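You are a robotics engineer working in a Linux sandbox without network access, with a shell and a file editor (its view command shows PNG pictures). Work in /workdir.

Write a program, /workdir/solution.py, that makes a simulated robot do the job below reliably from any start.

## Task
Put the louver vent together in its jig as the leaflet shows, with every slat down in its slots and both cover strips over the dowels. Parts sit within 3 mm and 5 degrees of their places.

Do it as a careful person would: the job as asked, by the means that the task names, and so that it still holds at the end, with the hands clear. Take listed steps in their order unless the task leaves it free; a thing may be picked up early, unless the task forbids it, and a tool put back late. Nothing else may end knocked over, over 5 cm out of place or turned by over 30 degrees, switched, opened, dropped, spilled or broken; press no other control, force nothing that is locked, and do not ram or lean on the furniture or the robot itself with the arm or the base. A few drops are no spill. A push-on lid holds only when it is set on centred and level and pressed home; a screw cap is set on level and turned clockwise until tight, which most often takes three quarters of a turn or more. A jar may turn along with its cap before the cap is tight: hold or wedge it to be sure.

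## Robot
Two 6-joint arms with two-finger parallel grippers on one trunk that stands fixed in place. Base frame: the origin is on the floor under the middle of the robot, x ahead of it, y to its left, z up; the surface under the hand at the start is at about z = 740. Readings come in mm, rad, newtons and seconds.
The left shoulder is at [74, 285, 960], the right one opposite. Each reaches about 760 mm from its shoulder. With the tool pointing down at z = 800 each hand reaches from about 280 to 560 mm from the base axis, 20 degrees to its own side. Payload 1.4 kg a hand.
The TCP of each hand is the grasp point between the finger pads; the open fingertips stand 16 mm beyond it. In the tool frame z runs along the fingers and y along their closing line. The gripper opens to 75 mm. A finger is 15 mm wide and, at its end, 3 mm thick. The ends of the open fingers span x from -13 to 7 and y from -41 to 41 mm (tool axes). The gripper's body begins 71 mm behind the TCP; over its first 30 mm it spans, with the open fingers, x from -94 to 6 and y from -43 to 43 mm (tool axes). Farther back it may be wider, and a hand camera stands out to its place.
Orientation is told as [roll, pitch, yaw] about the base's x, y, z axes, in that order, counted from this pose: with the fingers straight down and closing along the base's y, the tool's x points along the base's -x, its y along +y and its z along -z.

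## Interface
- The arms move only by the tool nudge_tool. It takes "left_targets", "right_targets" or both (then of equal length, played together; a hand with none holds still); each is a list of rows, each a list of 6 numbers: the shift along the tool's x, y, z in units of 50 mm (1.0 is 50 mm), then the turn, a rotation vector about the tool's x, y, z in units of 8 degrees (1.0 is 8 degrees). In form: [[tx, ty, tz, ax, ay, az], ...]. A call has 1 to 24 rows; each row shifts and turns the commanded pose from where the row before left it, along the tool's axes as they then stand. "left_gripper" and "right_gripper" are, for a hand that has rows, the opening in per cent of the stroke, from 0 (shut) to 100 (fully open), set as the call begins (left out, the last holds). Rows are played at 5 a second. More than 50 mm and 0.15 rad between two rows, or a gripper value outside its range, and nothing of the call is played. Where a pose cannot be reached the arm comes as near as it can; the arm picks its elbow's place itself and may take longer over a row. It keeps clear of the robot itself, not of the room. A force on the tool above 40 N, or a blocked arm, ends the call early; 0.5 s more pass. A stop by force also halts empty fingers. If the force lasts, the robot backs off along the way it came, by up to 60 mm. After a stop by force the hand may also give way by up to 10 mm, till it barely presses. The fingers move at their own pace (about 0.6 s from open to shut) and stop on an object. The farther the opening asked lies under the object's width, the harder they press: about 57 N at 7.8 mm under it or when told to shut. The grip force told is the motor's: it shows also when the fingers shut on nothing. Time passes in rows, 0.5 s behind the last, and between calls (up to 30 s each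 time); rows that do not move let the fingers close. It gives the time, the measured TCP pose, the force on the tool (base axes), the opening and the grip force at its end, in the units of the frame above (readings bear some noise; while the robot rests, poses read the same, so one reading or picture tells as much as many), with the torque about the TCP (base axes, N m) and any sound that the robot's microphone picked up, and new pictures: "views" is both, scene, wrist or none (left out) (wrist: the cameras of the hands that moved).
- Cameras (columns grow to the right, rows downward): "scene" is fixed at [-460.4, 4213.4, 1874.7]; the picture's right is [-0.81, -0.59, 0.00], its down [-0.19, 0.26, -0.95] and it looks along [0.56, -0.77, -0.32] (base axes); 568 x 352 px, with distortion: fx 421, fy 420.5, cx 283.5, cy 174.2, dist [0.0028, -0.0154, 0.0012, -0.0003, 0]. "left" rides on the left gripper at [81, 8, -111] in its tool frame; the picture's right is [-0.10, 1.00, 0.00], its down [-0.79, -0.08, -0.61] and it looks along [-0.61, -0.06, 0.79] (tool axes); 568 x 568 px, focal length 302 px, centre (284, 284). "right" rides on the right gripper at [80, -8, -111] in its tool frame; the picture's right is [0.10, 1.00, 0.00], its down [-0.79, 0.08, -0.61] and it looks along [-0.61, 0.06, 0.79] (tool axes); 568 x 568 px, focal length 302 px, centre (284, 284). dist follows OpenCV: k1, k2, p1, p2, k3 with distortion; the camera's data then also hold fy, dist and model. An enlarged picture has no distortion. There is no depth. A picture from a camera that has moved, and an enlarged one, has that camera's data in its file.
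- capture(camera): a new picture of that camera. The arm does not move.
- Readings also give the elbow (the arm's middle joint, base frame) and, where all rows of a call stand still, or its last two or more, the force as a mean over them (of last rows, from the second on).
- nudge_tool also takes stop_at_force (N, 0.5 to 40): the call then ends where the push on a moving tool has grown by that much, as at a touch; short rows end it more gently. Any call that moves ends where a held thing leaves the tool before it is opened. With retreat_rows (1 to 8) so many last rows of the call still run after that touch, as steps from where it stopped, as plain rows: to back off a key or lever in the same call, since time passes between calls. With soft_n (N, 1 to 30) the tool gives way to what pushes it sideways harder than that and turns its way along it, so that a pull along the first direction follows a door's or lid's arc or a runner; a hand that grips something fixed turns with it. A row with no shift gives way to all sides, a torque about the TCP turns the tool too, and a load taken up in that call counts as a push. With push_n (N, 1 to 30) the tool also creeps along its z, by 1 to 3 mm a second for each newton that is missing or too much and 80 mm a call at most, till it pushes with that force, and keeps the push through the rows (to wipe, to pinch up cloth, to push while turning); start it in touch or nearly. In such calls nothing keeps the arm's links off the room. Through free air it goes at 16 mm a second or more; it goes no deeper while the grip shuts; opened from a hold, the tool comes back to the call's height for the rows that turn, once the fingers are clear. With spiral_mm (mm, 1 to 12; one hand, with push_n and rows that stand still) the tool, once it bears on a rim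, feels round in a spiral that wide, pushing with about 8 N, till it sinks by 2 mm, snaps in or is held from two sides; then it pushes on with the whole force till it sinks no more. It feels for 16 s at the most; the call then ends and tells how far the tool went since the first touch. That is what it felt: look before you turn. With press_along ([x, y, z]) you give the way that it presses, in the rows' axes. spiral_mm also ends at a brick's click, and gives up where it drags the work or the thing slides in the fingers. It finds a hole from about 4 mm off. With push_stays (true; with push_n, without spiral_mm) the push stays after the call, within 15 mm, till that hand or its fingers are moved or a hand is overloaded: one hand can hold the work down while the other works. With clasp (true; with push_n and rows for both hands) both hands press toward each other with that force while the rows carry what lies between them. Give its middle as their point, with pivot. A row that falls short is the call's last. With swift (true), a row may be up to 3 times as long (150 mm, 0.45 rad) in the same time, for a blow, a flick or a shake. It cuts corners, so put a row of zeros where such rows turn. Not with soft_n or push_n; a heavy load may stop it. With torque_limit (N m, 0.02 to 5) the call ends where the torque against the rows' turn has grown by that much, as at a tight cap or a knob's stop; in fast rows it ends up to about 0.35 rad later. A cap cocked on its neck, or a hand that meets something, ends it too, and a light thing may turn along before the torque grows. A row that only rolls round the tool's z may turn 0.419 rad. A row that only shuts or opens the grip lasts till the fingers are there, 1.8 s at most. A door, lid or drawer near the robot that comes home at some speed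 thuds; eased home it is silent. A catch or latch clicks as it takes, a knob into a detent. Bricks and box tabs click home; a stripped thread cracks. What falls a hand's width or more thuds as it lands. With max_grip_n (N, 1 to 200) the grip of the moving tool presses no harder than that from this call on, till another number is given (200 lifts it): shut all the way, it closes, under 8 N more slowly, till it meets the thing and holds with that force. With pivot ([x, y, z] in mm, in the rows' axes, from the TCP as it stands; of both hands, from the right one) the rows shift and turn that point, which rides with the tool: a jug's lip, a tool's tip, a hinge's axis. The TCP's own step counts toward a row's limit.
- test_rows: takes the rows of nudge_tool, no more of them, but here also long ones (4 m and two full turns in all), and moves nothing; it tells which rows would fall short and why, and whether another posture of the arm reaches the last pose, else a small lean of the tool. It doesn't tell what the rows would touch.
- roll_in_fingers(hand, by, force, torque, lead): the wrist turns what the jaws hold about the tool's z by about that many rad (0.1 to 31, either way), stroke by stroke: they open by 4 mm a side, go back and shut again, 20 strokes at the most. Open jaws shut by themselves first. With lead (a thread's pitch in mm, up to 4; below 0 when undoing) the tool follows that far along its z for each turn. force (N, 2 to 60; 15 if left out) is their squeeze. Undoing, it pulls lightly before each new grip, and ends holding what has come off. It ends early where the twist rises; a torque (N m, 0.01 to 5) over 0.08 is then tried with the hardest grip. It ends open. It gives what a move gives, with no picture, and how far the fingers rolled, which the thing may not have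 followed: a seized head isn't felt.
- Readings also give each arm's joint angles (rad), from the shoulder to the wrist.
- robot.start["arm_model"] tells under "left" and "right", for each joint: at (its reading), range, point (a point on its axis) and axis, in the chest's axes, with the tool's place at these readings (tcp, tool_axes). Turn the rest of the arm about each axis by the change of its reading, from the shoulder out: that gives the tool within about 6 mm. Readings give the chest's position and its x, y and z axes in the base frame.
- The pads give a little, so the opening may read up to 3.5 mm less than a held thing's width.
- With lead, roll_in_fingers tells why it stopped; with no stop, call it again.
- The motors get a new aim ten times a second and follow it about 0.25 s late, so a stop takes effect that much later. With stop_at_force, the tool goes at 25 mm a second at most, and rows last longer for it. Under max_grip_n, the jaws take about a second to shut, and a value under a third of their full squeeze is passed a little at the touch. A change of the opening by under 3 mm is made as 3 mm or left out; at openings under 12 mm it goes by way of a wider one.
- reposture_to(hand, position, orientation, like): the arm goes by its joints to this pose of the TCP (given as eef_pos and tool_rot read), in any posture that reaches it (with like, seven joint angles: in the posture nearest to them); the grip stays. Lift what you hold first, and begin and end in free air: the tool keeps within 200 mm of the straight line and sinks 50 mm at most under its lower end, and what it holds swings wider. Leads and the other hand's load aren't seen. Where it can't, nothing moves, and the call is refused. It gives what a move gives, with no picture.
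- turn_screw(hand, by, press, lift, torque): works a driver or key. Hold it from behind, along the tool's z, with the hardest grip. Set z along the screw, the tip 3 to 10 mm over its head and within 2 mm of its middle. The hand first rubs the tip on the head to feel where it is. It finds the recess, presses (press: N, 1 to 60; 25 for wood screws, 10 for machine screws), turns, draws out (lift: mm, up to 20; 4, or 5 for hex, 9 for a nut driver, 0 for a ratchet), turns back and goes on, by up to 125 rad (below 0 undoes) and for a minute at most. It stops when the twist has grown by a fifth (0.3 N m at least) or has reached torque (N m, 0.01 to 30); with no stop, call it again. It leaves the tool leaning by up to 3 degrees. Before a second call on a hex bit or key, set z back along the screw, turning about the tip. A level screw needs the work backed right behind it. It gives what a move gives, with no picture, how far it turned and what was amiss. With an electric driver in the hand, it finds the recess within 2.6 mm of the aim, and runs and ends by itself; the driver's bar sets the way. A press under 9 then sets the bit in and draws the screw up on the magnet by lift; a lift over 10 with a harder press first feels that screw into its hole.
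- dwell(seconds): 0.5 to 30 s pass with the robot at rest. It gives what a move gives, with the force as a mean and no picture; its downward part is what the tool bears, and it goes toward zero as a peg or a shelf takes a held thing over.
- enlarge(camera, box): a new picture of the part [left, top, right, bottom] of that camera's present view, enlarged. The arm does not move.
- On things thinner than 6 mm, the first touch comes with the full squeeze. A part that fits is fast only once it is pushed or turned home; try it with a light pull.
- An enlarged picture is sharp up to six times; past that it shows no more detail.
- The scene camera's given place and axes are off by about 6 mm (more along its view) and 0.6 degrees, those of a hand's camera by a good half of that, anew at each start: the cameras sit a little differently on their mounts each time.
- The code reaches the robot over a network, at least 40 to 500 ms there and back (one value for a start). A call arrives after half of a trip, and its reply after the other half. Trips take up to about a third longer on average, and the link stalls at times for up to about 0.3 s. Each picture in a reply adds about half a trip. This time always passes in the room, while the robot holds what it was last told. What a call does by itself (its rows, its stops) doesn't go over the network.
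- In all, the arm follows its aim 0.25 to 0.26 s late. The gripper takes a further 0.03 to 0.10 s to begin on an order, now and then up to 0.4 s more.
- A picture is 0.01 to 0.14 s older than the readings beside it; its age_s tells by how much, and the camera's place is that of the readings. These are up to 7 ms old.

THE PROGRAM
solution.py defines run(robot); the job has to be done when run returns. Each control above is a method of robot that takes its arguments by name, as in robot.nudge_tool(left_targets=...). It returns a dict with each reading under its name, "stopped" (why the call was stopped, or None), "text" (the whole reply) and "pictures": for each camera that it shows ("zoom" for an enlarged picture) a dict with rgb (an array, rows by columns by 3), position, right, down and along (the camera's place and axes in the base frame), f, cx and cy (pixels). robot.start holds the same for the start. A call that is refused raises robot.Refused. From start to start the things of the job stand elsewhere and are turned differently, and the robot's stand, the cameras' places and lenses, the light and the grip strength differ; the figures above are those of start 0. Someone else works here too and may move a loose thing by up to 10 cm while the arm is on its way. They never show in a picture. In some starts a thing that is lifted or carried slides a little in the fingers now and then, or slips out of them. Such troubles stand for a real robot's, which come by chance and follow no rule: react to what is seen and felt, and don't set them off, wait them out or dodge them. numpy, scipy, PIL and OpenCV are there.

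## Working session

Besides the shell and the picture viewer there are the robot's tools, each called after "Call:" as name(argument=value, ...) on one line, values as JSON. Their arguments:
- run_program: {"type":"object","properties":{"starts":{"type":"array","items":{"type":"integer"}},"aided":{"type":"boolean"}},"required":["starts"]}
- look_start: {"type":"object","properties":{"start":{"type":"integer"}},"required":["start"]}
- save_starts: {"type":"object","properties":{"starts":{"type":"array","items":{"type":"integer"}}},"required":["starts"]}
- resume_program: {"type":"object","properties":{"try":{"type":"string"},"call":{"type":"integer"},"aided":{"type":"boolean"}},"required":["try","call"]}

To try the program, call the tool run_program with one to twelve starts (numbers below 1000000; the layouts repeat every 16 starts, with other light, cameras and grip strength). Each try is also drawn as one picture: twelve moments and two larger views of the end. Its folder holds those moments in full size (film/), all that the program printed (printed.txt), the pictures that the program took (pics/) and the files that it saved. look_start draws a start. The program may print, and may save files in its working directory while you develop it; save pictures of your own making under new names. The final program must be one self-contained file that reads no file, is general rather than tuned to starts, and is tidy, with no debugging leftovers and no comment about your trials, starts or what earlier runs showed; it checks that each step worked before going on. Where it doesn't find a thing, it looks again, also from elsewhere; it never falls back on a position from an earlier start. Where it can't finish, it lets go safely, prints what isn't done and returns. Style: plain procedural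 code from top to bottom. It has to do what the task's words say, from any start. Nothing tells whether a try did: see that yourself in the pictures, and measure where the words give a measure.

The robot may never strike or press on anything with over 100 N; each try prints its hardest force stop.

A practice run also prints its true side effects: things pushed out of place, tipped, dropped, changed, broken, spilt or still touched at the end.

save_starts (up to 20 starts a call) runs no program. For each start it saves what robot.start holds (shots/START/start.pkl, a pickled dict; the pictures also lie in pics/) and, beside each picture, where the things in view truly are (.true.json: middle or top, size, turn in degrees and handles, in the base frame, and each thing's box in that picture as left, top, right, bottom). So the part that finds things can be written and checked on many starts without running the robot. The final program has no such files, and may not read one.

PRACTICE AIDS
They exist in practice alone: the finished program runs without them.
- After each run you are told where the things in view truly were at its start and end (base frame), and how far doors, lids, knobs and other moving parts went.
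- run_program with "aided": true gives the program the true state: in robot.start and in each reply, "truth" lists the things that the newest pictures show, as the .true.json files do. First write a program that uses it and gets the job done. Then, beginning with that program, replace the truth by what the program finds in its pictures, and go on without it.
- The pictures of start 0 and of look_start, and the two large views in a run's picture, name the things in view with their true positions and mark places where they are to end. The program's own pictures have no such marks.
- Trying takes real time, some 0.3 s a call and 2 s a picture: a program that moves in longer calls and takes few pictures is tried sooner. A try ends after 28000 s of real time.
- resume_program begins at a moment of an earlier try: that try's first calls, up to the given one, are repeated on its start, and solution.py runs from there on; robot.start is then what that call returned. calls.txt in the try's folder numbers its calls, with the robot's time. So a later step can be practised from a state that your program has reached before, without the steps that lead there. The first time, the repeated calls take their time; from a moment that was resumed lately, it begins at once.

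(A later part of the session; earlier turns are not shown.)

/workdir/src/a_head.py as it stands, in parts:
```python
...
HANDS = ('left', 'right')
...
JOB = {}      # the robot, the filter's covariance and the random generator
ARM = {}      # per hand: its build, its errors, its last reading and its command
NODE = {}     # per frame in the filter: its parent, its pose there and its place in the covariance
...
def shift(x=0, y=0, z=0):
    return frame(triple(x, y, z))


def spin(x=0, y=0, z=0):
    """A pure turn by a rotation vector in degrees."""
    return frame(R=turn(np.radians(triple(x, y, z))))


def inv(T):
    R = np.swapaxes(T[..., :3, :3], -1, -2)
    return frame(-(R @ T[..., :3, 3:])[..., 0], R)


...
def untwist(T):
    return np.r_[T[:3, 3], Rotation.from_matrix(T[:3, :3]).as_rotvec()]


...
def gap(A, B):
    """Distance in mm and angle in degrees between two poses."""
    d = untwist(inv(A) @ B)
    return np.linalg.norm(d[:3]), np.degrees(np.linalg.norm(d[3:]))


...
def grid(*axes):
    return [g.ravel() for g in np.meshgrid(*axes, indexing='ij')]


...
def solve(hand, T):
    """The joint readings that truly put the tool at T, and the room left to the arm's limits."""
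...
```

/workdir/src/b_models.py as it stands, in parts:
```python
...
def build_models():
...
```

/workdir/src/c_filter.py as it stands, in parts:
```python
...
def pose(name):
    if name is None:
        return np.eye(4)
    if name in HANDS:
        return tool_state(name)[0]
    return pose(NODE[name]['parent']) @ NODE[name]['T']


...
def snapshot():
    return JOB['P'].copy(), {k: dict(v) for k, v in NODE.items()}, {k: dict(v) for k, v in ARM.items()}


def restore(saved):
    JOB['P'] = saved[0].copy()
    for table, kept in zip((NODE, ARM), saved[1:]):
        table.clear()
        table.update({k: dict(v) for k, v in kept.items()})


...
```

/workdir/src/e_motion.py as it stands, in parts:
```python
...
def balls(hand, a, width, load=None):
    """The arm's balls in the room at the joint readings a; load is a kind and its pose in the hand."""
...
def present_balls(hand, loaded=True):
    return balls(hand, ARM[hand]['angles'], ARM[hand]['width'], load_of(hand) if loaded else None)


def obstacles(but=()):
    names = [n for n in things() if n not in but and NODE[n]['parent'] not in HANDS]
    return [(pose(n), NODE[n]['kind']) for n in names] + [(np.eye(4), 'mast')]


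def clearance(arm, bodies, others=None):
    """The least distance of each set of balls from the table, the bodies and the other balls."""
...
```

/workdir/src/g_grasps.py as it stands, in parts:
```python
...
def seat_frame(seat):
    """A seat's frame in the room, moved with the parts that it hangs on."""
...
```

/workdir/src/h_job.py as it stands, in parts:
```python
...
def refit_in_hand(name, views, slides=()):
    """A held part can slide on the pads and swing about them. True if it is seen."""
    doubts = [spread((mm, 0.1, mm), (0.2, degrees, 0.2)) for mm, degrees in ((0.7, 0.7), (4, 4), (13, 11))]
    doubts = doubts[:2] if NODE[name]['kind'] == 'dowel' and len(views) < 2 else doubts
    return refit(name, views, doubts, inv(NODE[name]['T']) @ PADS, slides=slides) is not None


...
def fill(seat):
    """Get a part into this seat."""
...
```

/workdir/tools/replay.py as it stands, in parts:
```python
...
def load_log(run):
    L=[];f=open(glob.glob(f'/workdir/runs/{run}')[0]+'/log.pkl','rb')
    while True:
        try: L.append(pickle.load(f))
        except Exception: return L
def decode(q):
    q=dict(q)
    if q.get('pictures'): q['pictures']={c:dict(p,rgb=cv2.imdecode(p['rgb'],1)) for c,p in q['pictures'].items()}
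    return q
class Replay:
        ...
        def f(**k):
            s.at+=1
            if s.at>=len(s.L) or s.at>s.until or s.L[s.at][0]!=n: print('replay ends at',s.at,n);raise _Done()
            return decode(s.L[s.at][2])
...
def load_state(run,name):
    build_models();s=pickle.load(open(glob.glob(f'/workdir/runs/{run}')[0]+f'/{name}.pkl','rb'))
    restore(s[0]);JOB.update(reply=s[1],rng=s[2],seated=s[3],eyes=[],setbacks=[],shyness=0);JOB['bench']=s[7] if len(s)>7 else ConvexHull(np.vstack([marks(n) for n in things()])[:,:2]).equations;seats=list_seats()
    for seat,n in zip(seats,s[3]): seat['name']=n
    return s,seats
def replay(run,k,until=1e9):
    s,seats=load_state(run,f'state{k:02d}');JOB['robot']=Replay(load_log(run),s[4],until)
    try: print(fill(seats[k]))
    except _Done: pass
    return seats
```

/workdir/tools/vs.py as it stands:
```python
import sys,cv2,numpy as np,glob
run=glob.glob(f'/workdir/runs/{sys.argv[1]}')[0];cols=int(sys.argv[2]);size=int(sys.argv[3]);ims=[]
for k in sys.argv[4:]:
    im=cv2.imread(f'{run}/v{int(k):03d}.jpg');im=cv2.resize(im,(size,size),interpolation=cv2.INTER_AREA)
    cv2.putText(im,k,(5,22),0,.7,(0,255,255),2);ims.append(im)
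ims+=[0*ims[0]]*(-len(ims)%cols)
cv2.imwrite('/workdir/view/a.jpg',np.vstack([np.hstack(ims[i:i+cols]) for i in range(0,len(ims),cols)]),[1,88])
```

```bash
cd /workdir; python3 tools/vs.py 020_start101 3 500 21 22 23 24; awk '/SEAT 4 /,/SEAT 6 /' runs/020_start96/trace.txt | grep -v "off \[\|settle\|grip" | cut -c1-170
```

```text
[256] SEAT 4 far left dowel t=492 cpu=46
[257] LEG dowel 1 right cost 11.5 tip [15.   0.  -0.8] z [-0.97, 0.0, -0.26] open 30 askew 0 stop [ 438.1 -149.8  922.9] aloft True
[261]   refit dowel 1 True v [64] moved [ 0.  -0.  -0.  -0.   0.1  0.2] tally [19, 22, 2, 2]
[265]   refit dowel 1 True v [66] moved [ 0.  -0.  -0.  -0.  -0.1  0.2] tally [21, 25, 0, 0]
[274]   refit dowel 1 True v [67] moved [-0.4  0.1 -0.1  0.  -0.1 -0.1] tally [16, 18, 4, 5]
[275] LEG dowel 1 right cost 10.8 tip [15.4 -0.  -0.7] z [-0.97, -0.0, -0.26] stop [ 367.6 -125.6  915.1] aloft True
[279] LEG dowel 1 left cost 6.4 tip [15.  0.  1.] z [-1.0, 0.0, 0.0] open 30 askew 0 lift 0.0 rel 26
[283]   refit dowel 1 True v [69] moved [ 0.2 -0.  -0.1  0.   0.2 -0.2] tally [17, 26, 0, 0]
[291]   refit dowel 1 True v [70] moved [-6.7 -0.1 -0.7  0.   1.3  0.3] tally [13, 19, 1, 1]
[292] LEG dowel 1 left cost 1.4 tip [21.7  0.   2.1] z [-1.0, 0.01, -0.02] lift 0.0 rel 24
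[304]   refit dowel 1 True v [72, 74] moved [ 3.1 -0.   1.4  0.   0.  -0.3] tally [14, 19, 0, 1] [16, 21, 3, 5]
[323]   refit dowel 1 True v [76, 78] moved [-3.9  0.8  0.6  0.1 -0.4  2. ] tally [7, 8, 3, 5] [10, 12, 0, 0]
[323] SEAT 5 near left dowel t=631 cpu=50
[324] LEG dowel 4 right cost 10.7 tip [15.5  0.   2.8] z [-0.97, 0.0, 0.26] open 30 askew 0 stop [459.3 -41.5 922.7] aloft True
[330]   refit dowel 4 True v [80] moved [ 0.   0.  -0.  -0.  -0.2  0. ] tally [19, 25, 0, 0]
[334]   refit dowel 4 False v [82] moved [0. 0. 0. 0. 0. 0.] tally [0, 0, 0, 0]
[334] SETBACK in take : the dowel 4 was not where it had been
[335]   search ['block']
[341]   find ['block'] False [] v 83 84
[345]   find ['block'] True [('block', [437.0, -413.0, 751.0], 147)] v 83 85
[345] LEG dowel 4 right cost 11.9 tip [16.4  0.   4.4] z [-0.87, 0.0, 0.5] open 30 askew 0 stop [366.1 139.3 925.2] aloft True
[350]   refit dowel 4 False v [87] moved [0. 0. 0. 0. 0. 0.] tally [0, 0, 0, 0]
[354]   refit dowel 4 False v [89] moved [0. 0. 0. 0. 0. 0.] tally [0, 0, 0, 0]
[354] SETBACK in take : the dowel 4 was not where it had been
[355]   search ['block']
[361]   find ['block'] True [('block', [399.0, -389.0, 751.0], -33)] v 90 91
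[361] LEG dowel 4 right cost 12.3 tip [16.4  0.   4.4] z [-0.87, 0.0, 0.5] open 30 askew 0 stop [428.5 -99.7 909.5] aloft True
[366]   refit dowel 4 False v [93] moved [0. 0. 0. 0. 0. 0.] tally [0, 0, 0, 0]
[370]   refit dowel 4 False v [95] moved [0. 0. 0. 0. 0. 0.] tally [0, 0, 0, 0]
[370] SETBACK in take : the dowel 4 was not where it had been
[371]   search ['block']
[379]   find ['block'] True [('block', [438.0, -413.0, 751.0], 147)] v 96 97
[379] LEG dowel 2 right cost 12.8 tip [16.4  0.   4.4] z [-0.87, 0.0, 0.5] open 30 askew 0 stop [414.5  53.3 927.1] aloft True
[384]   refit dowel 2 False v [99] moved [0. 0. 0. 0. 0. 0.] tally [0, 0, 0, 0]
[388]   refit dowel 2 False v [101] moved [0. 0. 0. 0. 0. 0.] tally [0, 0, 0, 0]
[388] SETBACK in take : the dowel 2 was not where it had been
[389]   search ['block']
[396]   find ['block'] True [('block', [400.0, -389.0, 751.0], -33)] v 102 103
[396] LEG dowel 4 right cost 12.1 tip [15.4  0.  -2.6] z [-0.87, 0.0, -0.5] open 30 askew 0 stop [444.3 -62.8 901.8] aloft True
[400]   refit dowel 4 True v [105] moved [ 0.  -0.  -0.  -0.   0.   0.1] tally [18, 20, 5, 5]
[408]   refit dowel 4 True v [106] moved [ 1.   0.  -1.1 -0.  -0.3  0.1] tally [13, 16, 4, 4]
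[409] LEG dowel 4 right cost 9.8 tip [14.4 -0.  -1.6] z [-0.87, 0.0, -0.5] stop [439.4 -92.9 895.6] aloft True
[413] LEG dowel 4 left cost 5.5 tip [15.   0.  -0.8] z [-0.97, 0.0, -0.26] open 30 askew 0 lift 0.0 rel 26
[418]   refit dowel 4 False v [108] moved [0. 0. 0. 0. 0. 0.] tally [9, 23, 1, 2]
[418] SETBACK in take : the dowel 4 was not where it had been
[419] LEG dowel 4 left cost 5.8 tip [15.  0.  1.] z [-1.0, 0.0, 0.0] open 30 askew 0 lift 0.0 rel 26
[424]   refit dowel 4 True v [110] moved [-0.  -0.   0.7 -0.   0.9  0.1] tally [18, 28, 0, 0]
[431]   refit dowel 4 True v [111] moved [-3.5  0.  -0.6 -0.  -1.3  0.1] tally [14, 17, 1, 1]
[432] LEG dowel 4 left cost 0.1 tip [18.5 -0.1  1.2] z [-1.0, 0.0, 0.02] lift 0.0 rel 24
[443]   refit dowel 4 True v [113, 115] moved [ 0.5 -0.   0.1 -0.   0.9 -0.1] tally [14, 17, 1, 1] [17, 22, 4, 4]
[471]   refit dowel 4 True v [117, 119] moved [-0.4 -0.3  0.5 -0.  -0.  -0.6] tally [8, 10, 3, 5] [12, 15, 0, 0]
[471] SEAT 6 far right dowel t=887 cpu=67
```

View /workdir/view/a.jpg

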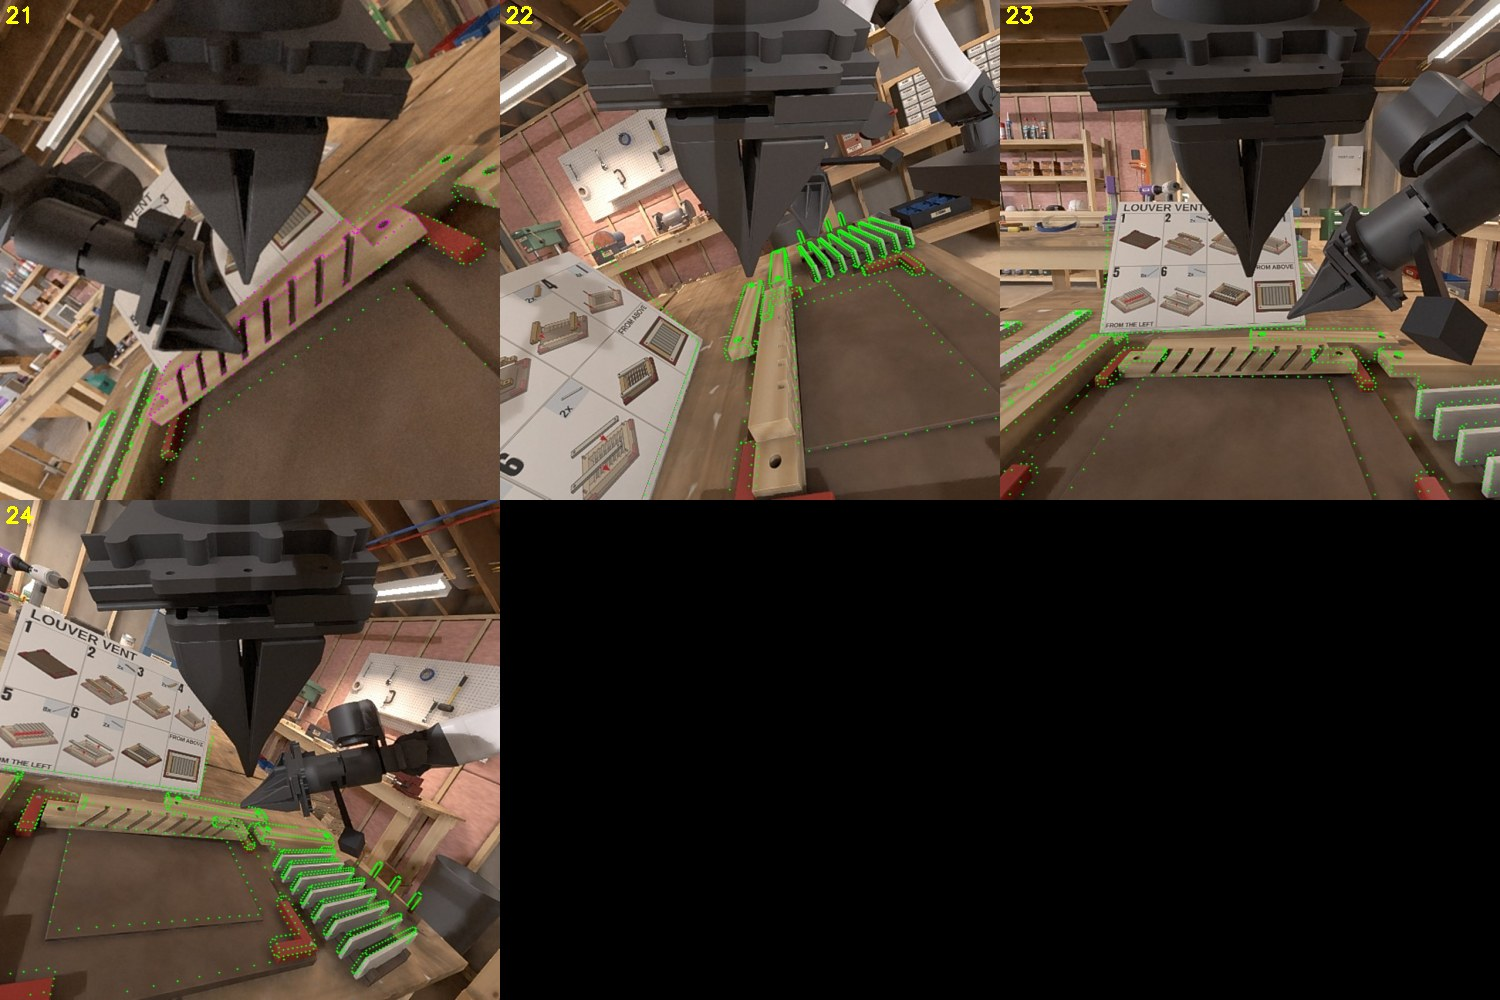

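```bash
cd /workdir; sed -n '/^\[12[0-9]\]/,/^\[133\]/p' runs/020_start96/trace.txt | cut -c1-170 | tail -8; awk '/SEAT 17 /,/END/' runs/020_start98/trace.txt | grep -v "off \[\|grip" | cut -c1-170; cat > /tmp/a.py <<'E'
exec(open('/workdir/tools/dev.py').read());exec(open('/workdir/tools/replay.py').read())
for run,c in (('020_start96',133),('020_start96',135),('020_start96',143),('020_start105',420)):
    s,_=load_state(run,f'sb{c:04d}')
    B={h:present_balls(h) for h in HANDS}
    D=cdist(B['left'][:,:3],B['right'][:,:3])-B['left'][:,3:]-B['right'][:,3]
    i,j=np.unravel_index(D.argmin(),D.shape);print(run,c,'min',D.min().round(),i,j,len(B['left']),B['left'][i],B['right'][j],{h:ARM[h]['holds'] for h in HANDS})
    for h in HANDS: print('  ',h,pose(h)[:3,3],'z',pose(h)[:3,2],'x',pose(h)[:3,0],'cmd gap',np.round(gap(ARM[h]['read'],ARM[h]['command'])))
L=load_log('020_start96')
for c in (133,135): print(L[c][2]['text'][:420],L[c][2]['left_wrist_force'],L[c][2]['right_wrist_force'])
print(L[133][2]['truth'][:1] if isinstance(L[133][2].get('truth'),list) else L[133][2].get('truth'))
for n,k,q in L[:12]:
    if q.get('truth'): print(str(q['truth'])[:900]);break
E
python3 /tmp/a.py; python3 tools/vs.py 020_start98 3 500 219 221 223 226 230 231
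```

```text
[125]   refit near stile True v [33] moved [ 0.1  0.   0.2  0.1  0.1 -0. ] tally [72, 90, 21, 33]
[125]   off [-0.6  0.2 -0.2 -0.6  0.4 -0. ] F [-0.4, -0.5, -1.0]
[126]   grip l 54 -> 53.8 0.0N
[131]   refit near stile True v [34, 35] moved [ 0.5  0.1 -0.3  0.6  0.1  0.1] tally [126, 148, 23, 33] [84, 111, 11, 17]
[131]   off [-0.5  0.1  0.1 -0.5 -0.2 -0.6] F 
[131] SEAT 2 left rail t=256 cpu=20
[132] LEG rail 2 right cost 13.5 tip [-31.4   0.    1. ] z [0.57, 0.0, -0.82] open 58 askew 0 stop [366.3  11.9 921.2] aloft True
[133]   STOPPED stopped in row 18 (left hand): the arm was blocked (arm near the other arm); the commanded pose is now the measured one
[889] SEAT 17 near strip t=1759 cpu=69
[890] LEG strip 1 left cost 1.1 tip [-0.7  0.  -2. ] z [0.21, 0.0, -0.98] open 54 askew 0 lift 0.0 rel 50
[893]   refit strip 1 True v [217] moved [-0.1 -0.1  0.   0.   0.   0. ] tally [47, 50, 10, 11]
[896]   settle l 3 [ 0.8  0.8 -0.  -0.1  0.1 -0.1]
[902]   refit strip 1 True v [218] moved [-0.7  0.  -0.9  0.   0.5  0.1] tally [34, 49, 0, 0]
[903] LEG strip 1 left cost 0.0 tip [-0.  -0.  -1.1] z [0.22, -0.0, -0.98] lift 0.0 rel 49
[903]   park ['right']
[909]   settle l 2 [ 1.8 -1.1  1.2  0.4  0.3 -0.3]
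[916]   refit strip 1 True v [219, 221] moved [22.2 -0.1  2.2 -0.6 -0.3 -0. ] tally [25, 33, 0, 0] [54, 94, 10, 21]
[916] SETBACK in put_in : the strip 1 had slid in the fingers
[917] LEG strip 1 left cost 1.0 tip [-22.2   0.1  -3.1] z [0.21, 0.01, -0.98] lift 0.0 rel 49
[924]   refit strip 1 True v [222, 223] moved [12.7 -0.1 -0.3  0.1 -0.   0. ] tally [26, 31, 0, 0] [48, 96, 10, 20]
[924] SETBACK in put_in : the strip 1 had slid in the fingers
[925] LEG strip 1 left cost 4.0 tip [-35.    0.1  -2.9] z [0.21, 0.01, -0.98] lift 0.0 rel 49
[927]   settle l 1 [ 0.8 -0.5  1.2  0.1  0.1 -0. ]
[934]   refit strip 1 False v [224, 226] moved [0. 0. 0. 0. 0. 0.] tally [26, 31, 0, 0] [30, 71, 1, 20]
[934] SETBACK in put_in : the strip 1 was not seen in the hand
[935] LEG strip 1 right cost 8.9 tip [-112.1    0.    -0.7] z [0.41, 0.0, -0.91] open 54 askew 0 lift 0.0 rel 50
[939]   refit strip 1 True v [228] moved [-11.9  -0.    2.9   0.1   1.3   0. ] tally [47, 65, 5, 16]
[941]   settle r 2 [0.1 0.2 1.2 0.1 0.2 0.1]
[947]   refit strip 1 True v [229] moved [-0.2  0.5 -2.5  0.   0.2  0. ] tally [47, 72, 4, 16]
[948] LEG strip 1 right cost 0.0 tip [-111.9   -0.4    1.5] z [0.41, -0.0, -0.91] lift 0.0 rel 49
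[951]   settle r 2 [ 0.3 -1.3 -0.9 -0.  -0.   0.1]
[956]   refit strip 1 True v [230, 231] moved [20.8  0.  -1.2  0.4  1.   0.1] tally [59, 72, 9, 16] [64, 85, 13, 15]
[956] SETBACK in put_in : the strip 1 had slid in the fingers
[957] LEG strip 1 right cost 1.0 tip [-132.7   -0.3    0.3] z [0.43, -0.01, -0.9] lift 0.0 rel 49
[966]   refit strip 1 True v [233, 234] moved [ 0.4 -0.1 -0.6 -0.3  0.1 -0. ] tally [56, 71, 10, 16] [70, 88, 16, 17]
[973]   refit strip 1 True v [236] moved [-0.1 -0.1 -0.3 -0.1  0.2 -0. ] tally [61, 65, 12, 17]
[981]   refit strip 1 True v [238, 240] moved [ 0.4  0.4 -0.2 -0.1 -0.  -0.2] tally [91, 96, 16, 21] [71, 81, 7, 13]
[981]   park ['left']
[983]   park ['right']
[985] END 18 t=1920 cpu=78 rss=474
020_start96 133 min 24.0 12 86 95 [ 388.22   46.24 1016.19   48.  ] [ 378.87  -55.11 1047.36   34.  ] {'left': None, 'right': None}
   left [354.47 119.85 850.6 ] z [ 0.01  0.01 -1.  ] x [0.   1.   0.01] cmd gap [4. 1.]
   right [376.55 -90.74 945.7 ] z [ 0.35  0.31 -0.88] x [-0.71 -0.53 -0.47] cmd gap [0. 0.]
020_start96 135 min 25.0 12 86 95 [ 387.94   46.26 1016.32   48.  ] [ 379.61  -56.06 1047.43   34.  ] {'left': None, 'right': None}
   left [354.46 119.87 850.69] z [ 0.01  0.01 -1.  ] x [0.   1.   0.01] cmd gap [4. 1.]
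   right [377.33 -91.68 945.77] z [ 0.35  0.31 -0.88] x [-0.7  -0.54 -0.47] cmd gap [0. 0.]
020_start96 143 min 23.0 12 78 95 [ 388.04   46.24 1016.32   48.  ] [ 377.09  -36.96 1017.2    12.62] {'left': None, 'right': None}
   left [354.46 119.86 850.69] z [ 0.01  0.01 -1.  ] x [0.   1.   0.01] cmd gap [4. 1.]
   right [377.53 -91.49 946.04] z [ 0.35  0.31 -0.88] x [-0.7  -0.54 -0.47] cmd gap [0. 0.]
020_start105 420 min 27.0 15 12 95 [ 348.39   14.34 1017.      1.5 ] [ 319.25  -53.68 1034.68   48.  ] {'left': None, 'right': 'dowel 3'}
   left [ 340.19   24.89 1023.9 ] z [ 0.43 -0.6  -0.68] x [-0.75  0.18 -0.64] cmd gap [0. 0.]
   right [ 309.2  -123.37  868.84] z [ 0.   -0.01 -1.  ] x [ 0.51 -0.86  0.01] cmd gap [2. 1.]
time_s: 295.8
left_eef_pos: [365.6, 113.1, 851.8]
left_tool_rot: [0.043, 0.035, -1.637]
left_wrist_force: [-0.4, -0.2, 0.3]
left_ft_torque: [0.01, -0.01, 0.0]
left_width: 53.8
left_grip_force: 0.0
left_joint angles: [0.675, 0.497, 0.0, 1.728, 0.901, 1.623, -0.965]
left_elbow: [174.0, 208.9, 1192.1]
right_eef_pos: [385.8, -81.5, 946.6]
right_tool_rot: [0.017, -0.524, 0.637]
right_wrist_force: [0.8, 0.5, -0.1]
right_ft [-0.4, -0.2, 0.3] [0.8, 0.5, -0.1]
time_s: 299.6
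left_eef_pos: [365.6, 113.1, 851.9]
left_tool_rot: [0.044, 0.035, -1.639]
left_wrist_force: [0.1, -0.2, 0.1]
left_ft_torque: [-0.01, -0.03, 0.02]
left_width: 53.8
left_grip_force: 0.1
left_joint angles: [0.675, 0.497, 0.0, 1.728, 0.901, 1.623, -0.965]
left_elbow: [174.0, 208.9, 1192.1]
right_eef_pos: [386.6, -82.5, 946.6]
right_tool_rot: [0.018, -0.522, 0.644]
right_wrist_force: [-0.6, -0.4, 0.4]
right_ [0.1, -0.2, 0.1] [-0.6, -0.4, 0.4]
[{'name': 'slotted stile', 'centre': [359.0, 120.0, 771.0], 'size': [336.0, 38.0, 38.0], 'yaw': -90.0, 'tilt': 0, 'foot_top_z': [752.0, 790.0]}]
[{'name': 'slotted stile', 'centre': [470.0, 347.0, 759.0], 'size': [336.0, 38.0, 38.0], 'yaw': 6.0, 'tilt': 0, 'foot_top_z': [740.0, 778.0]}, {'name': 'short rail', 'centre': [579.0, -222.0, 759.0], 'size': [240.0, 38.0, 38.0], 'yaw': -93.0, 'tilt': 0, 'foot_top_z': [740.0, 778.0]}, {'name': 'cover strip', 'centre': [470.0, 503.0, 746.0], 'size': [336.0, 34.0, 12.0], 'yaw': 0.0, 'tilt': 0, 'foot_top_z': [740.0, 752.0]}, {'name': 'slotted stile', 'centre': [518.0, 438.0, 759.0], 'size': [336.0, 38.0, 38.0], 'yaw': -3.0, 'tilt': 0, 'foot_top_z': [740.0, 778.0]}, {'name': 'short rail', 'centre': [713.0, -287.0, 759.0], 'size': [240.0, 38.0, 38.0], 'yaw': 75.0, 'tilt': 0, 'foot_top_z': [740.0, 778.0]}, {'name': 'cover strip', 'centre': [543.0, 595.0, 746.0], 'size': [336.0, 34.0, 12.0], 'yaw': -9.0, 'tilt': 0, 'foot_top_z': [740.0, 752.0]}, {'name': 'louver slat', 'centre': [311.0, -199.0, 
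```

View /workdir/view/a.jpg

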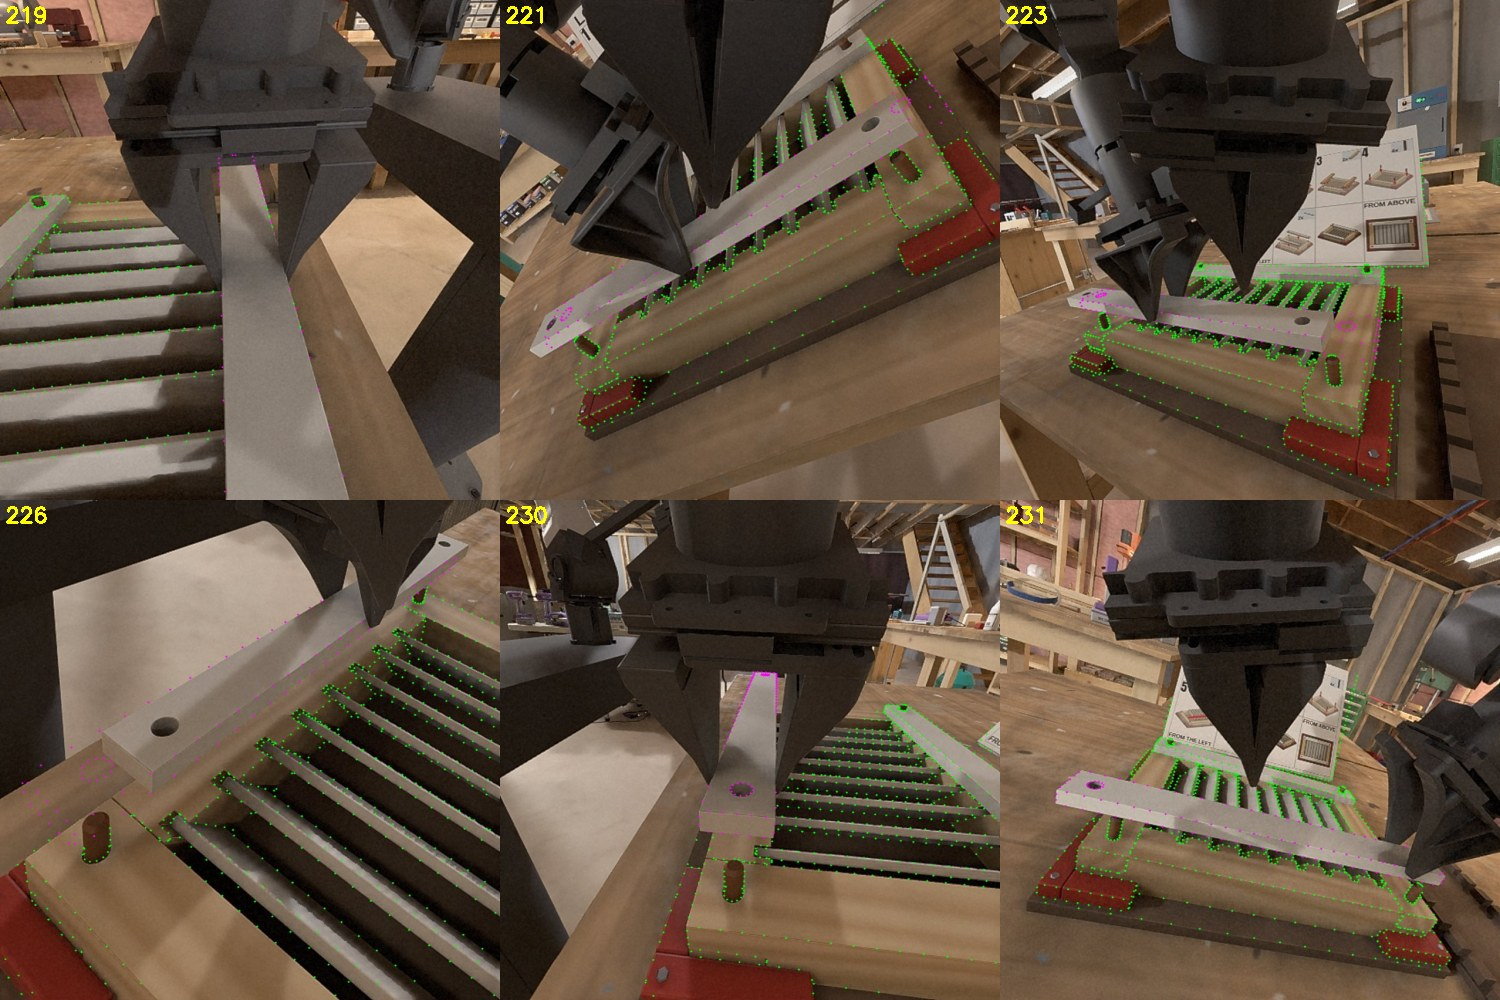

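```bash
cd /workdir; mkdir -p cases; cp -r src src_020; cat > tools/mkcases.py <<'E'
# mkcases.py RUN... : replays runs (code must be that of the run) and saves the state at each refit
exec(open('/workdir/tools/dev.py').read());exec(open('/workdir/tools/replay.py').read())
import inspect
_mv,_rf=make_view,refit
def make_view(h,p):
    v=_mv(h,p);v['call']=JOB['robot'].at;return v
def refit(name,views,doubts,about=np.eye(4),loose=None,slides=()):
    st=[f.function for f in inspect.stack()[1:4]]
    s=snapshot();C.append(dict(run=run,name=name,by=st,snap=(s[0].astype(np.float64),s[1],s[2]),views=[(v['hand'],v['call'],v['reply']) for v in views],args=(doubts,about,loose,slides),seated=list(JOB['seated']),bench=JOB['bench']))
    return _rf(name,views,doubts,about,loose,slides)
for run in sys.argv[1:]:
    C=[];L=load_log(run)
    for k in range(18):
        if not os.path.exists(f'/workdir/runs/{run}/state{k:02d}.pkl'): break
        s,seats=load_state(run,f'state{k:02d}');JOB['robot']=Replay(L,s[4],1e9)
        try: fill(seats[k])
        except (_Done,DeadEnd): pass
    for c in C:
        c['views']=[(h,n,{k:x for k,x in r.items() if k not in('text','truth')}) for h,n,r in c['views']]
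    pickle.dump(C,open(f'/workdir/cases/{run}.pkl','wb'));print(run,len(C),flush=True)
E
(python3 tools/mkcases.py 020_start96 020_start98 020_start100 020_start102 > /tmp/m1.txt 2>&1 &) ; cat > /tmp/a.py <<'E'
exec(open('/workdir/tools/dev.py').read());exec(open('/workdir/tools/replay.py').read())
for run in ('020_start100','019_start3'):
    s,seats=load_state(run,'state16');seat=seats[16];F=seat_frame(seat);print(run,F[:3,3])
    for hand in HANDS:
      for roll in (0,3,6,9,12,15,20):
        out=[]
        for pitch in (0,12,24,35,45,55):
          off,sg,fl=grid(np.linspace(-156,156,27),(-1,1),(0,180))
          T=F@spin(x=roll)@shift(off,0,-3)@spin(z=fl)@spin(y=180+pitch*sg)@shift(0,0,-16)
          room=np.minimum(solve(hand,T)[1],solve(hand,shift(z=24)@T)[1]);a=solve(hand,T)[0]
          free=clearance(balls(hand,a,43),obstacles());room[free<0]=-99;k=room.argmax();out.append(f'{room[k]:4.0f}@{off[k]:4.0f}')
        print(hand,roll,T[k,:3,2].round(2),*out)
E
python3 /tmp/a.py
```

```text
020_start100 [614.48 129.42 796.6 ]
left 0 [ 0.01 -0.82 -0.57]  -56@ -72  -57@  84  -61@ -72  -61@ 120  -81@ -96  -99@-156
left 3 [ 0.04 -0.82 -0.57]  -22@-132  -20@ -84  -17@ -36  -64@ -72  -65@-108  -99@-156
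left 6 [ 0.07 -0.82 -0.57]   -9@-132   -8@ -84   -6@ -36   -4@  24   -3@ -36   -3@ -36
left 9 [ 0.1  -0.82 -0.57]    3@-132    4@ -84    5@ -36    6@ -72    8@ -36    7@ -36
left 12 [ 0.13 -0.82 -0.56]   16@-120   16@ -84   17@-120   19@ -72   20@ -36   16@ -48
left 15 [ 0.16 -0.82 -0.55]   29@-120   29@ -84   30@-120   31@ -72   31@ -48   27@ -48
left 20 [ 0.21 -0.82 -0.54]   44@-120   49@-120   51@ -84   52@ -48   42@ -72  -99@-156
right 0 [-0.01  0.82 -0.57]  -83@ 156  -97@ 156  -63@  96  -86@ -24  -59@  84  -57@  24
right 3 [ 0.02  0.82 -0.57]  -71@ 156  -84@ 156  -60@  72  -72@  72  -60@  48  -99@-156
right 6 [ 0.05  0.82 -0.57]  -97@ 156  -70@  72  -63@  36  -60@  72  -64@  12  -17@  96
right 9 [ 0.08  0.82 -0.57]  -85@ 156  -69@ 156  -35@  84  -19@  96  -22@  96   -3@ 120
right 12 [ 0.11  0.82 -0.56]  -74@ 156  -42@  84  -20@  96  -28@  96   -5@ 120    1@  96
right 15 [ 0.13  0.82 -0.55]  -60@  72  -47@  48  -10@  96   -8@ 120   -2@  96   10@  96
right 20 [ 0.21 -0.82 -0.54]  -99@-156   -8@  96  -19@  96   -9@  72   -8@  36  -99@-156
019_start3 [618.26  59.36 796.6 ]
left 0 [-0.01 -0.82 -0.57]  -57@ -72  -55@-108  -57@  60  -56@  24  -58@  96  -99@-156
left 3 [ 0.02 -0.82 -0.57]  -38@-108  -59@ -72  -56@  96  -66@  96  -59@ 132  -99@-156
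left 6 [ 0.05 -0.82 -0.57]  -25@-108  -19@-108  -16@ -84  -14@-120  -10@ -72   -5@ -36
left 9 [ 0.08 -0.82 -0.57]  -11@-120   -6@-120   -5@ -84   -1@-120    2@ -72    5@ -36
left 12 [ 0.11 -0.82 -0.56]    2@-120    7@-120    8@-120   12@-120   14@ -72   16@ -48
left 15 [ 0.13 -0.82 -0.55]   15@-120   19@-108   21@-120   25@-120   26@ -72   27@ -48
left 20 [ 0.18 -0.82 -0.54]   27@-120   34@-120   43@-120  -14@-108  -39@-108  -99@-156
right 0 [-0.01 -0.82 -0.57]  -86@ 156  -61@  84  -64@  12  -57@ -24  -62@ -12  -99@-156
right 3 [ 0.04  0.82 -0.57]  -75@ 156  -62@  48  -59@  84  -64@  12  -67@ -48   -3@ 120
right 6 [ 0.07  0.82 -0.57]  -80@  36  -30@ 108  -18@  96  -23@  96   -3@ 120    7@ 120
right 9 [ 0.1   0.82 -0.57]  -47@  84  -18@ 108   -6@  96   -4@ 120    8@ 120   15@  96
right 12 [ 0.13  0.82 -0.56]  -29@  96   -3@ 120    4@  96    7@ 120   19@ 120   25@  96
right 15 [ 0.16  0.82 -0.55]   -8@ 120    2@  96   13@  96   19@ 120   25@  96   34@  96
right 20 [ 0.18 -0.82 -0.54]    2@  96    9@  96   13@  96   31@  96  -19@ -60  -99@-156
```

```bash
cd /workdir; cat /tmp/m1.txt; cat > /tmp/a.py <<'E'
import pickle,glob,numpy as np
# things whose true place jumped while no hand held anything
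for run in sorted(glob.glob('/workdir/runs/0[12][0-9]_start*')):
    try: f=open(run+'/log.pkl','rb')
    except: continue
    first={};seen=set();k=-1;out=[]
    while True:
        try: r=pickle.load(f)
        except Exception: break
        k+=1
        if not isinstance(r,tuple): break
        q=r[2]
        for t in q.get('truth') or []:
            if t['name'] in('louver slat','dowel') or abs(t['foot_top_z'][0]-740)>1: continue
            key=(t['name'],)+tuple(t['centre'][:2])
            if not any(s[0]==key[0] and np.hypot(s[1]-key[1],s[2]-key[2])<4 for s in seen):
                seen.add(key)
                if k>42 and not 'comb' in key[0]+'x'*(0) or (k>42): out.append((k,t['name'],t['centre'][:2],t['yaw']))
    if out: print(run.split('/')[-1],out[:5])
E
python3 /tmp/a.py 2>&1 | cut -c1-330
```

```text
011_start1 [(150, 'short rail', [453.0, -339.0], -114.0), (200, 'short rail', [371.0, 326.0], 21.0)]
011_start14 [(159, 'short rail', [670.0, -240.0], -134.0), (197, 'short rail', [553.0, -226.0], -96.0), (223, 'short rail', [579.0, -252.0], -120.0)]
011_start3 [(55, 'slotted stile', [496.0, 398.0], -1.0), (87, 'slotted stile', [510.0, 318.0], 0.0), (616, 'short rail', [738.0, -390.0], -145.0)]
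011_start8 [(200, 'short rail', [492.0, -247.0], -101.0)]
016_start1 [(149, 'short rail', [548.0, 119.0], -96.0), (156, 'short rail', [537.0, 51.0], -95.0)]
016_start14 [(235, 'short rail', [506.0, -265.0], 98.0), (378, 'short rail', [548.0, 68.0], 89.0)]
016_start3 [(484, 'short rail', [442.0, 323.0], -35.0), (485, 'short rail', [424.0, 339.0], -36.0)]
016_start8 [(247, 'short rail', [549.0, -132.0], -91.0), (310, 'short rail', [583.0, -308.0], 47.0)]
019_start5 [(86, 'louver leaflet', [809.0, 155.0], -83.0)]
020_start100 [(73, 'louver leaflet', [866.0, 196.0], -86.0), (202, 'short rail', [745.0, -86.0], 78.0)]
020_start102 [(71, 'louver leaflet', [825.0, 206.0], -93.0)]
020_start103 [(121, 'short rail', [560.0, -123.0], -97.0), (122, 'short rail', [588.0, -105.0], -97.0), (191, 'short rail', [598.0, -111.0], -97.0)]
020_start104 [(133, 'short rail', [497.0, -275.0], -109.0)]
020_start105 [(68, 'louver leaflet', [763.0, 91.0], -98.0), (190, 'short rail', [660.0, -322.0], 90.0)]
020_start96 [(71, 'louver leaflet', [806.0, 162.0], -101.0), (224, 'short rail', [734.0, -289.0], 76.0)]
```

```bash
cd /workdir; cat /tmp/m1.txt; python3 tools/mkcases.py 020_start103 020_start104 020_start105 020_start101; cat /tmp/m1.txt; du -sh cases
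```

```text
replay ends at 134 nudge_tool
020_start103 100
020_start104 95
020_start105 101
020_start101 4
replay ends at 246 nudge_tool
replay ends at 421 dwell
replay ends at 920 nudge_tool
020_start96 103
020_start98 108
replay ends at 234 nudge_tool
replay ends at 543 dwell
020_start100 89
020_start102 101
205M	cases
```

```bash
cd /workdir; cat > tools/evalcases.py <<'E'
# evalcases.py TAG RUN... : redo each saved refit with the present code; error against the true centre (jig frame)
exec(open('/workdir/tools/dev.py').read());exec(open('/workdir/tools/replay.py').read())
JIG={0:(460,120),1:(360,70),2:(460,70),3:(510,70),4:(510,120),5:(460,70),6:(460,120),7:(360,120),8:(360,70),9:(410,20),14:(360,70)}
def setup(c,L):
    restore(c['snap']);JOB.update(rng=np.random.default_rng(3),seated=c['seated'],bench=c['bench'],shyness=0);V=[]
    for h,n,r in c['views']:
        JOB['reply']=r;p=list(decode(L[n][2])['pictures'].values())[0];V.append(make_view(h,p))
    return V
def error(c,L,run):
    kind=NODE[c['name']]['kind'].split()[-1];est=(inv(pose('jig'))@pose(c['name']))[:3,3]+(*JIG[int(run.split('start')[1])%16],740)
    n=c['views'][-1][1];ts=[t['centre'] for m in (n,n-1,c['views'][0][1]) for t in L[m][2].get('truth') or [] if t['name'].endswith(kind)]
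    if not ts: return np.full(3,np.nan)
    d=min((est-t for t in ts),key=np.linalg.norm);return d if np.linalg.norm(d)<45 else np.full(3,np.nan)
if __name__=='__main__':
  build_models();R={}
  for run in sys.argv[2:]:
    L=load_log(run);C=pickle.load(open(f'/workdir/cases/{run}.pkl','rb'))
    for c in C:
        V=setup(c,L);T0=NODE[c['name']]['T'];e0=error(c,L,run)
        if c['by'][0]=='refit_in_hand': ok=refit_in_hand(c['name'],V,c['args'][3]);t=None
        else: t=refit(c['name'],V,*c['args']);ok=t is not None
        R[run,c['views'][-1][1]]=dict(name=c['name'],by=c['by'],ok=ok,e0=e0,e=error(c,L,run),moved=untwist(inv(T0)@NODE[c['name']]['T']),nv=len(V))
  pickle.dump(R,open(f'/tmp/ev_{sys.argv[1]}.pkl','wb'))
E
cat > tools/ev.sh <<'E'
#!/bin/bash
cd /workdir; python3 tools/evalcases.py $1a 020_start{96,98,100,101} & python3 tools/evalcases.py $1b 020_start{102,103,104,105}; wait
python3 - $1 $2 <<'F'
import pickle,sys,numpy as np,collections
np.set_printoptions(precision=1,suppress=True)
R={**pickle.load(open(f'/tmp/ev_{sys.argv[1]}a.pkl','rb')),**pickle.load(open(f'/tmp/ev_{sys.argv[1]}b.pkl','rb'))}
G=collections.defaultdict(list)
for k,r in R.items():
    by=r['by'][1] if r['by'][0]=='refit_in_hand' else r['by'][0];kind=r['name'].rstrip(' 12345678').split()[-1];e=np.linalg.norm(r['e'])
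    G[by,kind].append((r['ok'],e))
    lim={'put_in':2.6,'work_in':2.6,'see_in_seat':2.6}.get(by,5)
    if len(sys.argv)>2 and (not r['ok'] or e>lim): print(k[0][9:],k[1],r['name'],by,r['ok'],'before',r['e0'],'after',r['e'])
for k in sorted(G):
    a=np.array(G[k],float);e=a[~np.isnan(a[:,1]),1];print(*k,len(a),'fail',int((a[:,0]==0).sum()),'n',len(e),'err',np.percentile(e,[50,90,100]) if len(e) else '',end=' | ')
F
E
chmod +x tools/ev.sh; time tools/ev.sh base v
```

```text
96 291 dowel 1 take True before [-2.   1.5  1.2] after [-3.2 -5.2  1.4]
96 323 dowel 1 see_in_seat True before [ 0.3 -0.2  0.6] after [-0.3  0.6 -3.3]
96 334 dowel 4 still_there False before [-0.5 -1.6  0.6] after [-0.5 -1.6  0.6]
96 350 dowel 4 still_there False before [-0.2 -0.7  0. ] after [-0.2 -0.7  0. ]
96 354 dowel 4 still_there False before [-0.2 -0.7  0.1] after [-0.2 -0.7  0.1]
96 366 dowel 4 still_there False before [-0.8 -2.7 -0.2] after [-0.8 -2.7 -0.2]
96 370 dowel 4 still_there False before [-0.7 -1.4 -0.2] after [-0.7 -1.4 -0.2]
96 384 dowel 2 still_there False before [ 0.  -2.1  0.4] after [ 0.  -2.1  0.4]
96 388 dowel 2 still_there False before [-0.2 -1.9  0.4] after [-0.2 -1.9  0.4]
96 418 dowel 4 still_there False before [-1.8  2.4  0.2] after [-1.8  2.4  0.2]
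96 704 slat 6 work_in True before [0.2 0.1 0.4] after [-9.   0.3  0.1]
96 777 slat 4 put_in True before [ 1.4  0.9 -1.6] after [ 0.7  3.5 -4.5]
96 906 slat 1 still_there False before [ 0.7 -1.3  4.4] after [ 0.7 -1.3  4.4]
98 306 dowel 1 see_in_seat True before [0.1 0.2 0.6] after [ 0.2  0.7 -4.1]
98 339 dowel 2 take True before [ 0.8 -3.6  0.9] after [ 0.6 -5.5  0.9]
98 916 strip 1 put_in True before [-0.2  2.7 -1.5] after [ -0.1 -19.4   1. ]
98 924 strip 1 put_in True before [ -0.4 -19.9   1. ] after [ -0.4 -32.5   0.9]
98 934 strip 1 put_in False before [  0.6 -31.8   0.4] after [  0.6 -31.8   0.4]
98 939 strip 1 still_there True before [  0.8 -31.8   0.5] after [  0.7 -20.    3.3]
98 947 strip 1 take True before [  0.7 -21.6   3.7] after [  0.1 -20.3   0.2]
100 206 rail 2 take False before [-5.7 -3.8 14.6] after [-5.7 -3.8 14.6]
100 217 rail 2 put_in False before [-4.7 -0.3 22.8] after [-4.7 -0.3 22.8]
100 301 dowel 1 still_there False before [nan nan nan] after [nan nan nan]
100 305 dowel 1 still_there False before [nan nan nan] after [nan nan nan]
100 394 dowel 2 still_there True before [44.2 -6.7  0.4] after [44.  -7.   0.5]
100 507 slat 8 take True before [ 0.  -4.4 11.2] after [ 0.6 -0.  11.6]
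100 518 slat 8 put_in True before [-2.1 -5.9  8.4] after [-3.2 -5.5  8.4]
100 534 slat 8 put_in True before [-5.7 -4.   5.5] after [-4.6 -3.8  5.3]
102 231 dowel 1 still_there False before [ 0.2 -2.5  0. ] after [ 0.2 -2.5  0. ]
102 243 dowel 1 take False before [-0.4 -1.8  1.9] after [-0.4 -1.8  1.9]
102 261 dowel 1 take True before [-1.2  3.2  1.9] after [-0.5  5.   2.7]
102 298 dowel 1 see_in_seat True before [-0.2 -0.1  0.6] after [ 0.4 -0.9 -2.4]
102 379 dowel 3 still_there True before [nan nan nan] after [44.4  7.4  0.4]
103 125 rail 1 still_there False before [nan nan nan] after [nan nan nan]
103 128 rail 1 still_there False before [nan nan nan] after [nan nan nan]
103 269 dowel 1 still_there False before [-0.3 -1.3 -0.3] after [-0.3 -1.3 -0.3]
103 273 dowel 1 still_there False before [-0.3 -1.3 -0.3] after [-0.3 -1.3 -0.3]
103 286 dowel 1 still_there True before [40.7 17.8 -0.2] after [40.7 18.  -0.2]
103 290 dowel 1 still_there True before [40.7 18.1 -0.2] after [40.3 17.9  0.3]
103 358 dowel 2 still_there False before [ 0.3 -3.1 -0.8] after [ 0.3 -3.1 -0.8]
103 362 dowel 2 still_there False before [ 0.5 -3.  -1.1] after [ 0.5 -3.  -1.1]
103 375 dowel 4 still_there False before [ 1.2 -1.8  0.2] after [ 1.2 -1.8  0.2]
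103 379 dowel 4 still_there False before [-0.4 -1.2  0.2] after [-0.4 -1.2  0.2]
103 404 dowel 2 take False before [ 0.4 -2.1  1.8] after [ 0.4 -2.1  1.8]
103 662 slat 6 take True before [ 0.3 -2.6  9.9] after [ 0.7 -0.3  8.8]
104 243 dowel 4 still_there True before [4.5 2.8 0.2] after [ 1.1  4.9 -0.6]
104 251 dowel 4 take True before [-1.   5.7 -2.5] after [-1.5  9.2 -3.1]
104 768 slat 8 see_in_seat True before [ 0.4 -1.6  1.5] after [-1.1 -2.5 -1.1]
105 475 slat 8 take True before [ 0.1 -0.4  0.5] after [ 0.2 -1.8  6. ]
105 519 slat 7 take True before [ 0.  -1.2 -0.4] after [ 0.2 -2.7  5.7]
105 557 slat 6 take True before [-0.  -1.1 -0.1] after [ 0.2 -2.5  6.2]
105 566 slat 6 put_in True before [-2.3 -4.2  4.9] after [-2.1 -5.1  5.9]
105 602 slat 5 take True before [ 0.2 -0.9 -0.2] after [ 0.4 -2.8  5.4]
105 612 slat 5 put_in False before [-3.5 -2.9  3.6] after [-3.5 -2.9  3.6]
105 644 slat 4 take True before [ 0.9 -1.1  0.3] after [ 1.  -2.2  4.5]
105 749 slat 2 see_in_seat True before [ 0.6 -1.8  1.5] after [ 3.6 -0.9 -0.3]
put_in dowel 27 fail 0 n 22 err [0.6 0.9 1.2] | put_in rail 14 fail 1 n 14 err [ 0.6  1.1 23.3] | put_in slat 58 fail 1 n 58 err [ 0.8  1.7 10.5] | put_in stile 15 fail 0 n 15 err [0.6 1.  1.4] | put_in strip 16 fail 1 n 16 err [ 0.8 25.6 32.6] | see_in_seat dowel 27 fail 0 n 21 err [0.9 2.6 4.2] | see_in_seat rail 11 fail 0 n 11 err [0.7 1.1 1.3] | see_in_seat slat 54 fail 0 n 54 err [1.  1.7 3.7] | see_in_seat stile 14 fail 0 n 14 err [0.7 0.9 1. ] | see_in_seat strip 12 fail 0 n 12 err [0.5 1.1 1.5] | still_there dowel 73 fail 17 n 56 err [ 2.   3.6 45. ] | still_there rail 21 fail 2 n 19 err [1.  2.3 2.7] | still_there slat 90 fail 1 n 90 err [1.2 2.7 4.6] | still_there stile 21 fail 0 n 21 err [0.6 0.8 0.8] | still_there strip 18 fail 0 n 18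 err [ 0.8  1.3 20.2] | take dowel 38 fail 2 n 24 err [2.  5.7 9.8] | take rail 17 fail 1 n 17 err [ 1.8  4.2 16.1] | take slat 55 fail 0 n 55 err [ 1.7  5.7 11.6] | take stile 15 fail 0 n 15 err [1.4 2.3 5. ] | take strip 13 fail 0 n 13 err [ 1.2  2.5 20.3] | work_in rail 11 fail 0 n 11 err [0.6 1.  1.1] | work_in slat 55 fail 0 n 55 err [1.  1.6 9.1] | work_in stile 14 fail 0 n 14 err [0.8 1.3 1.4] | work_in strip 12 fail 0 n 12 err [0.7 1.2 1.2] | 
real	0m22.479s
user	0m38.557s
sys	0m1.275s
```

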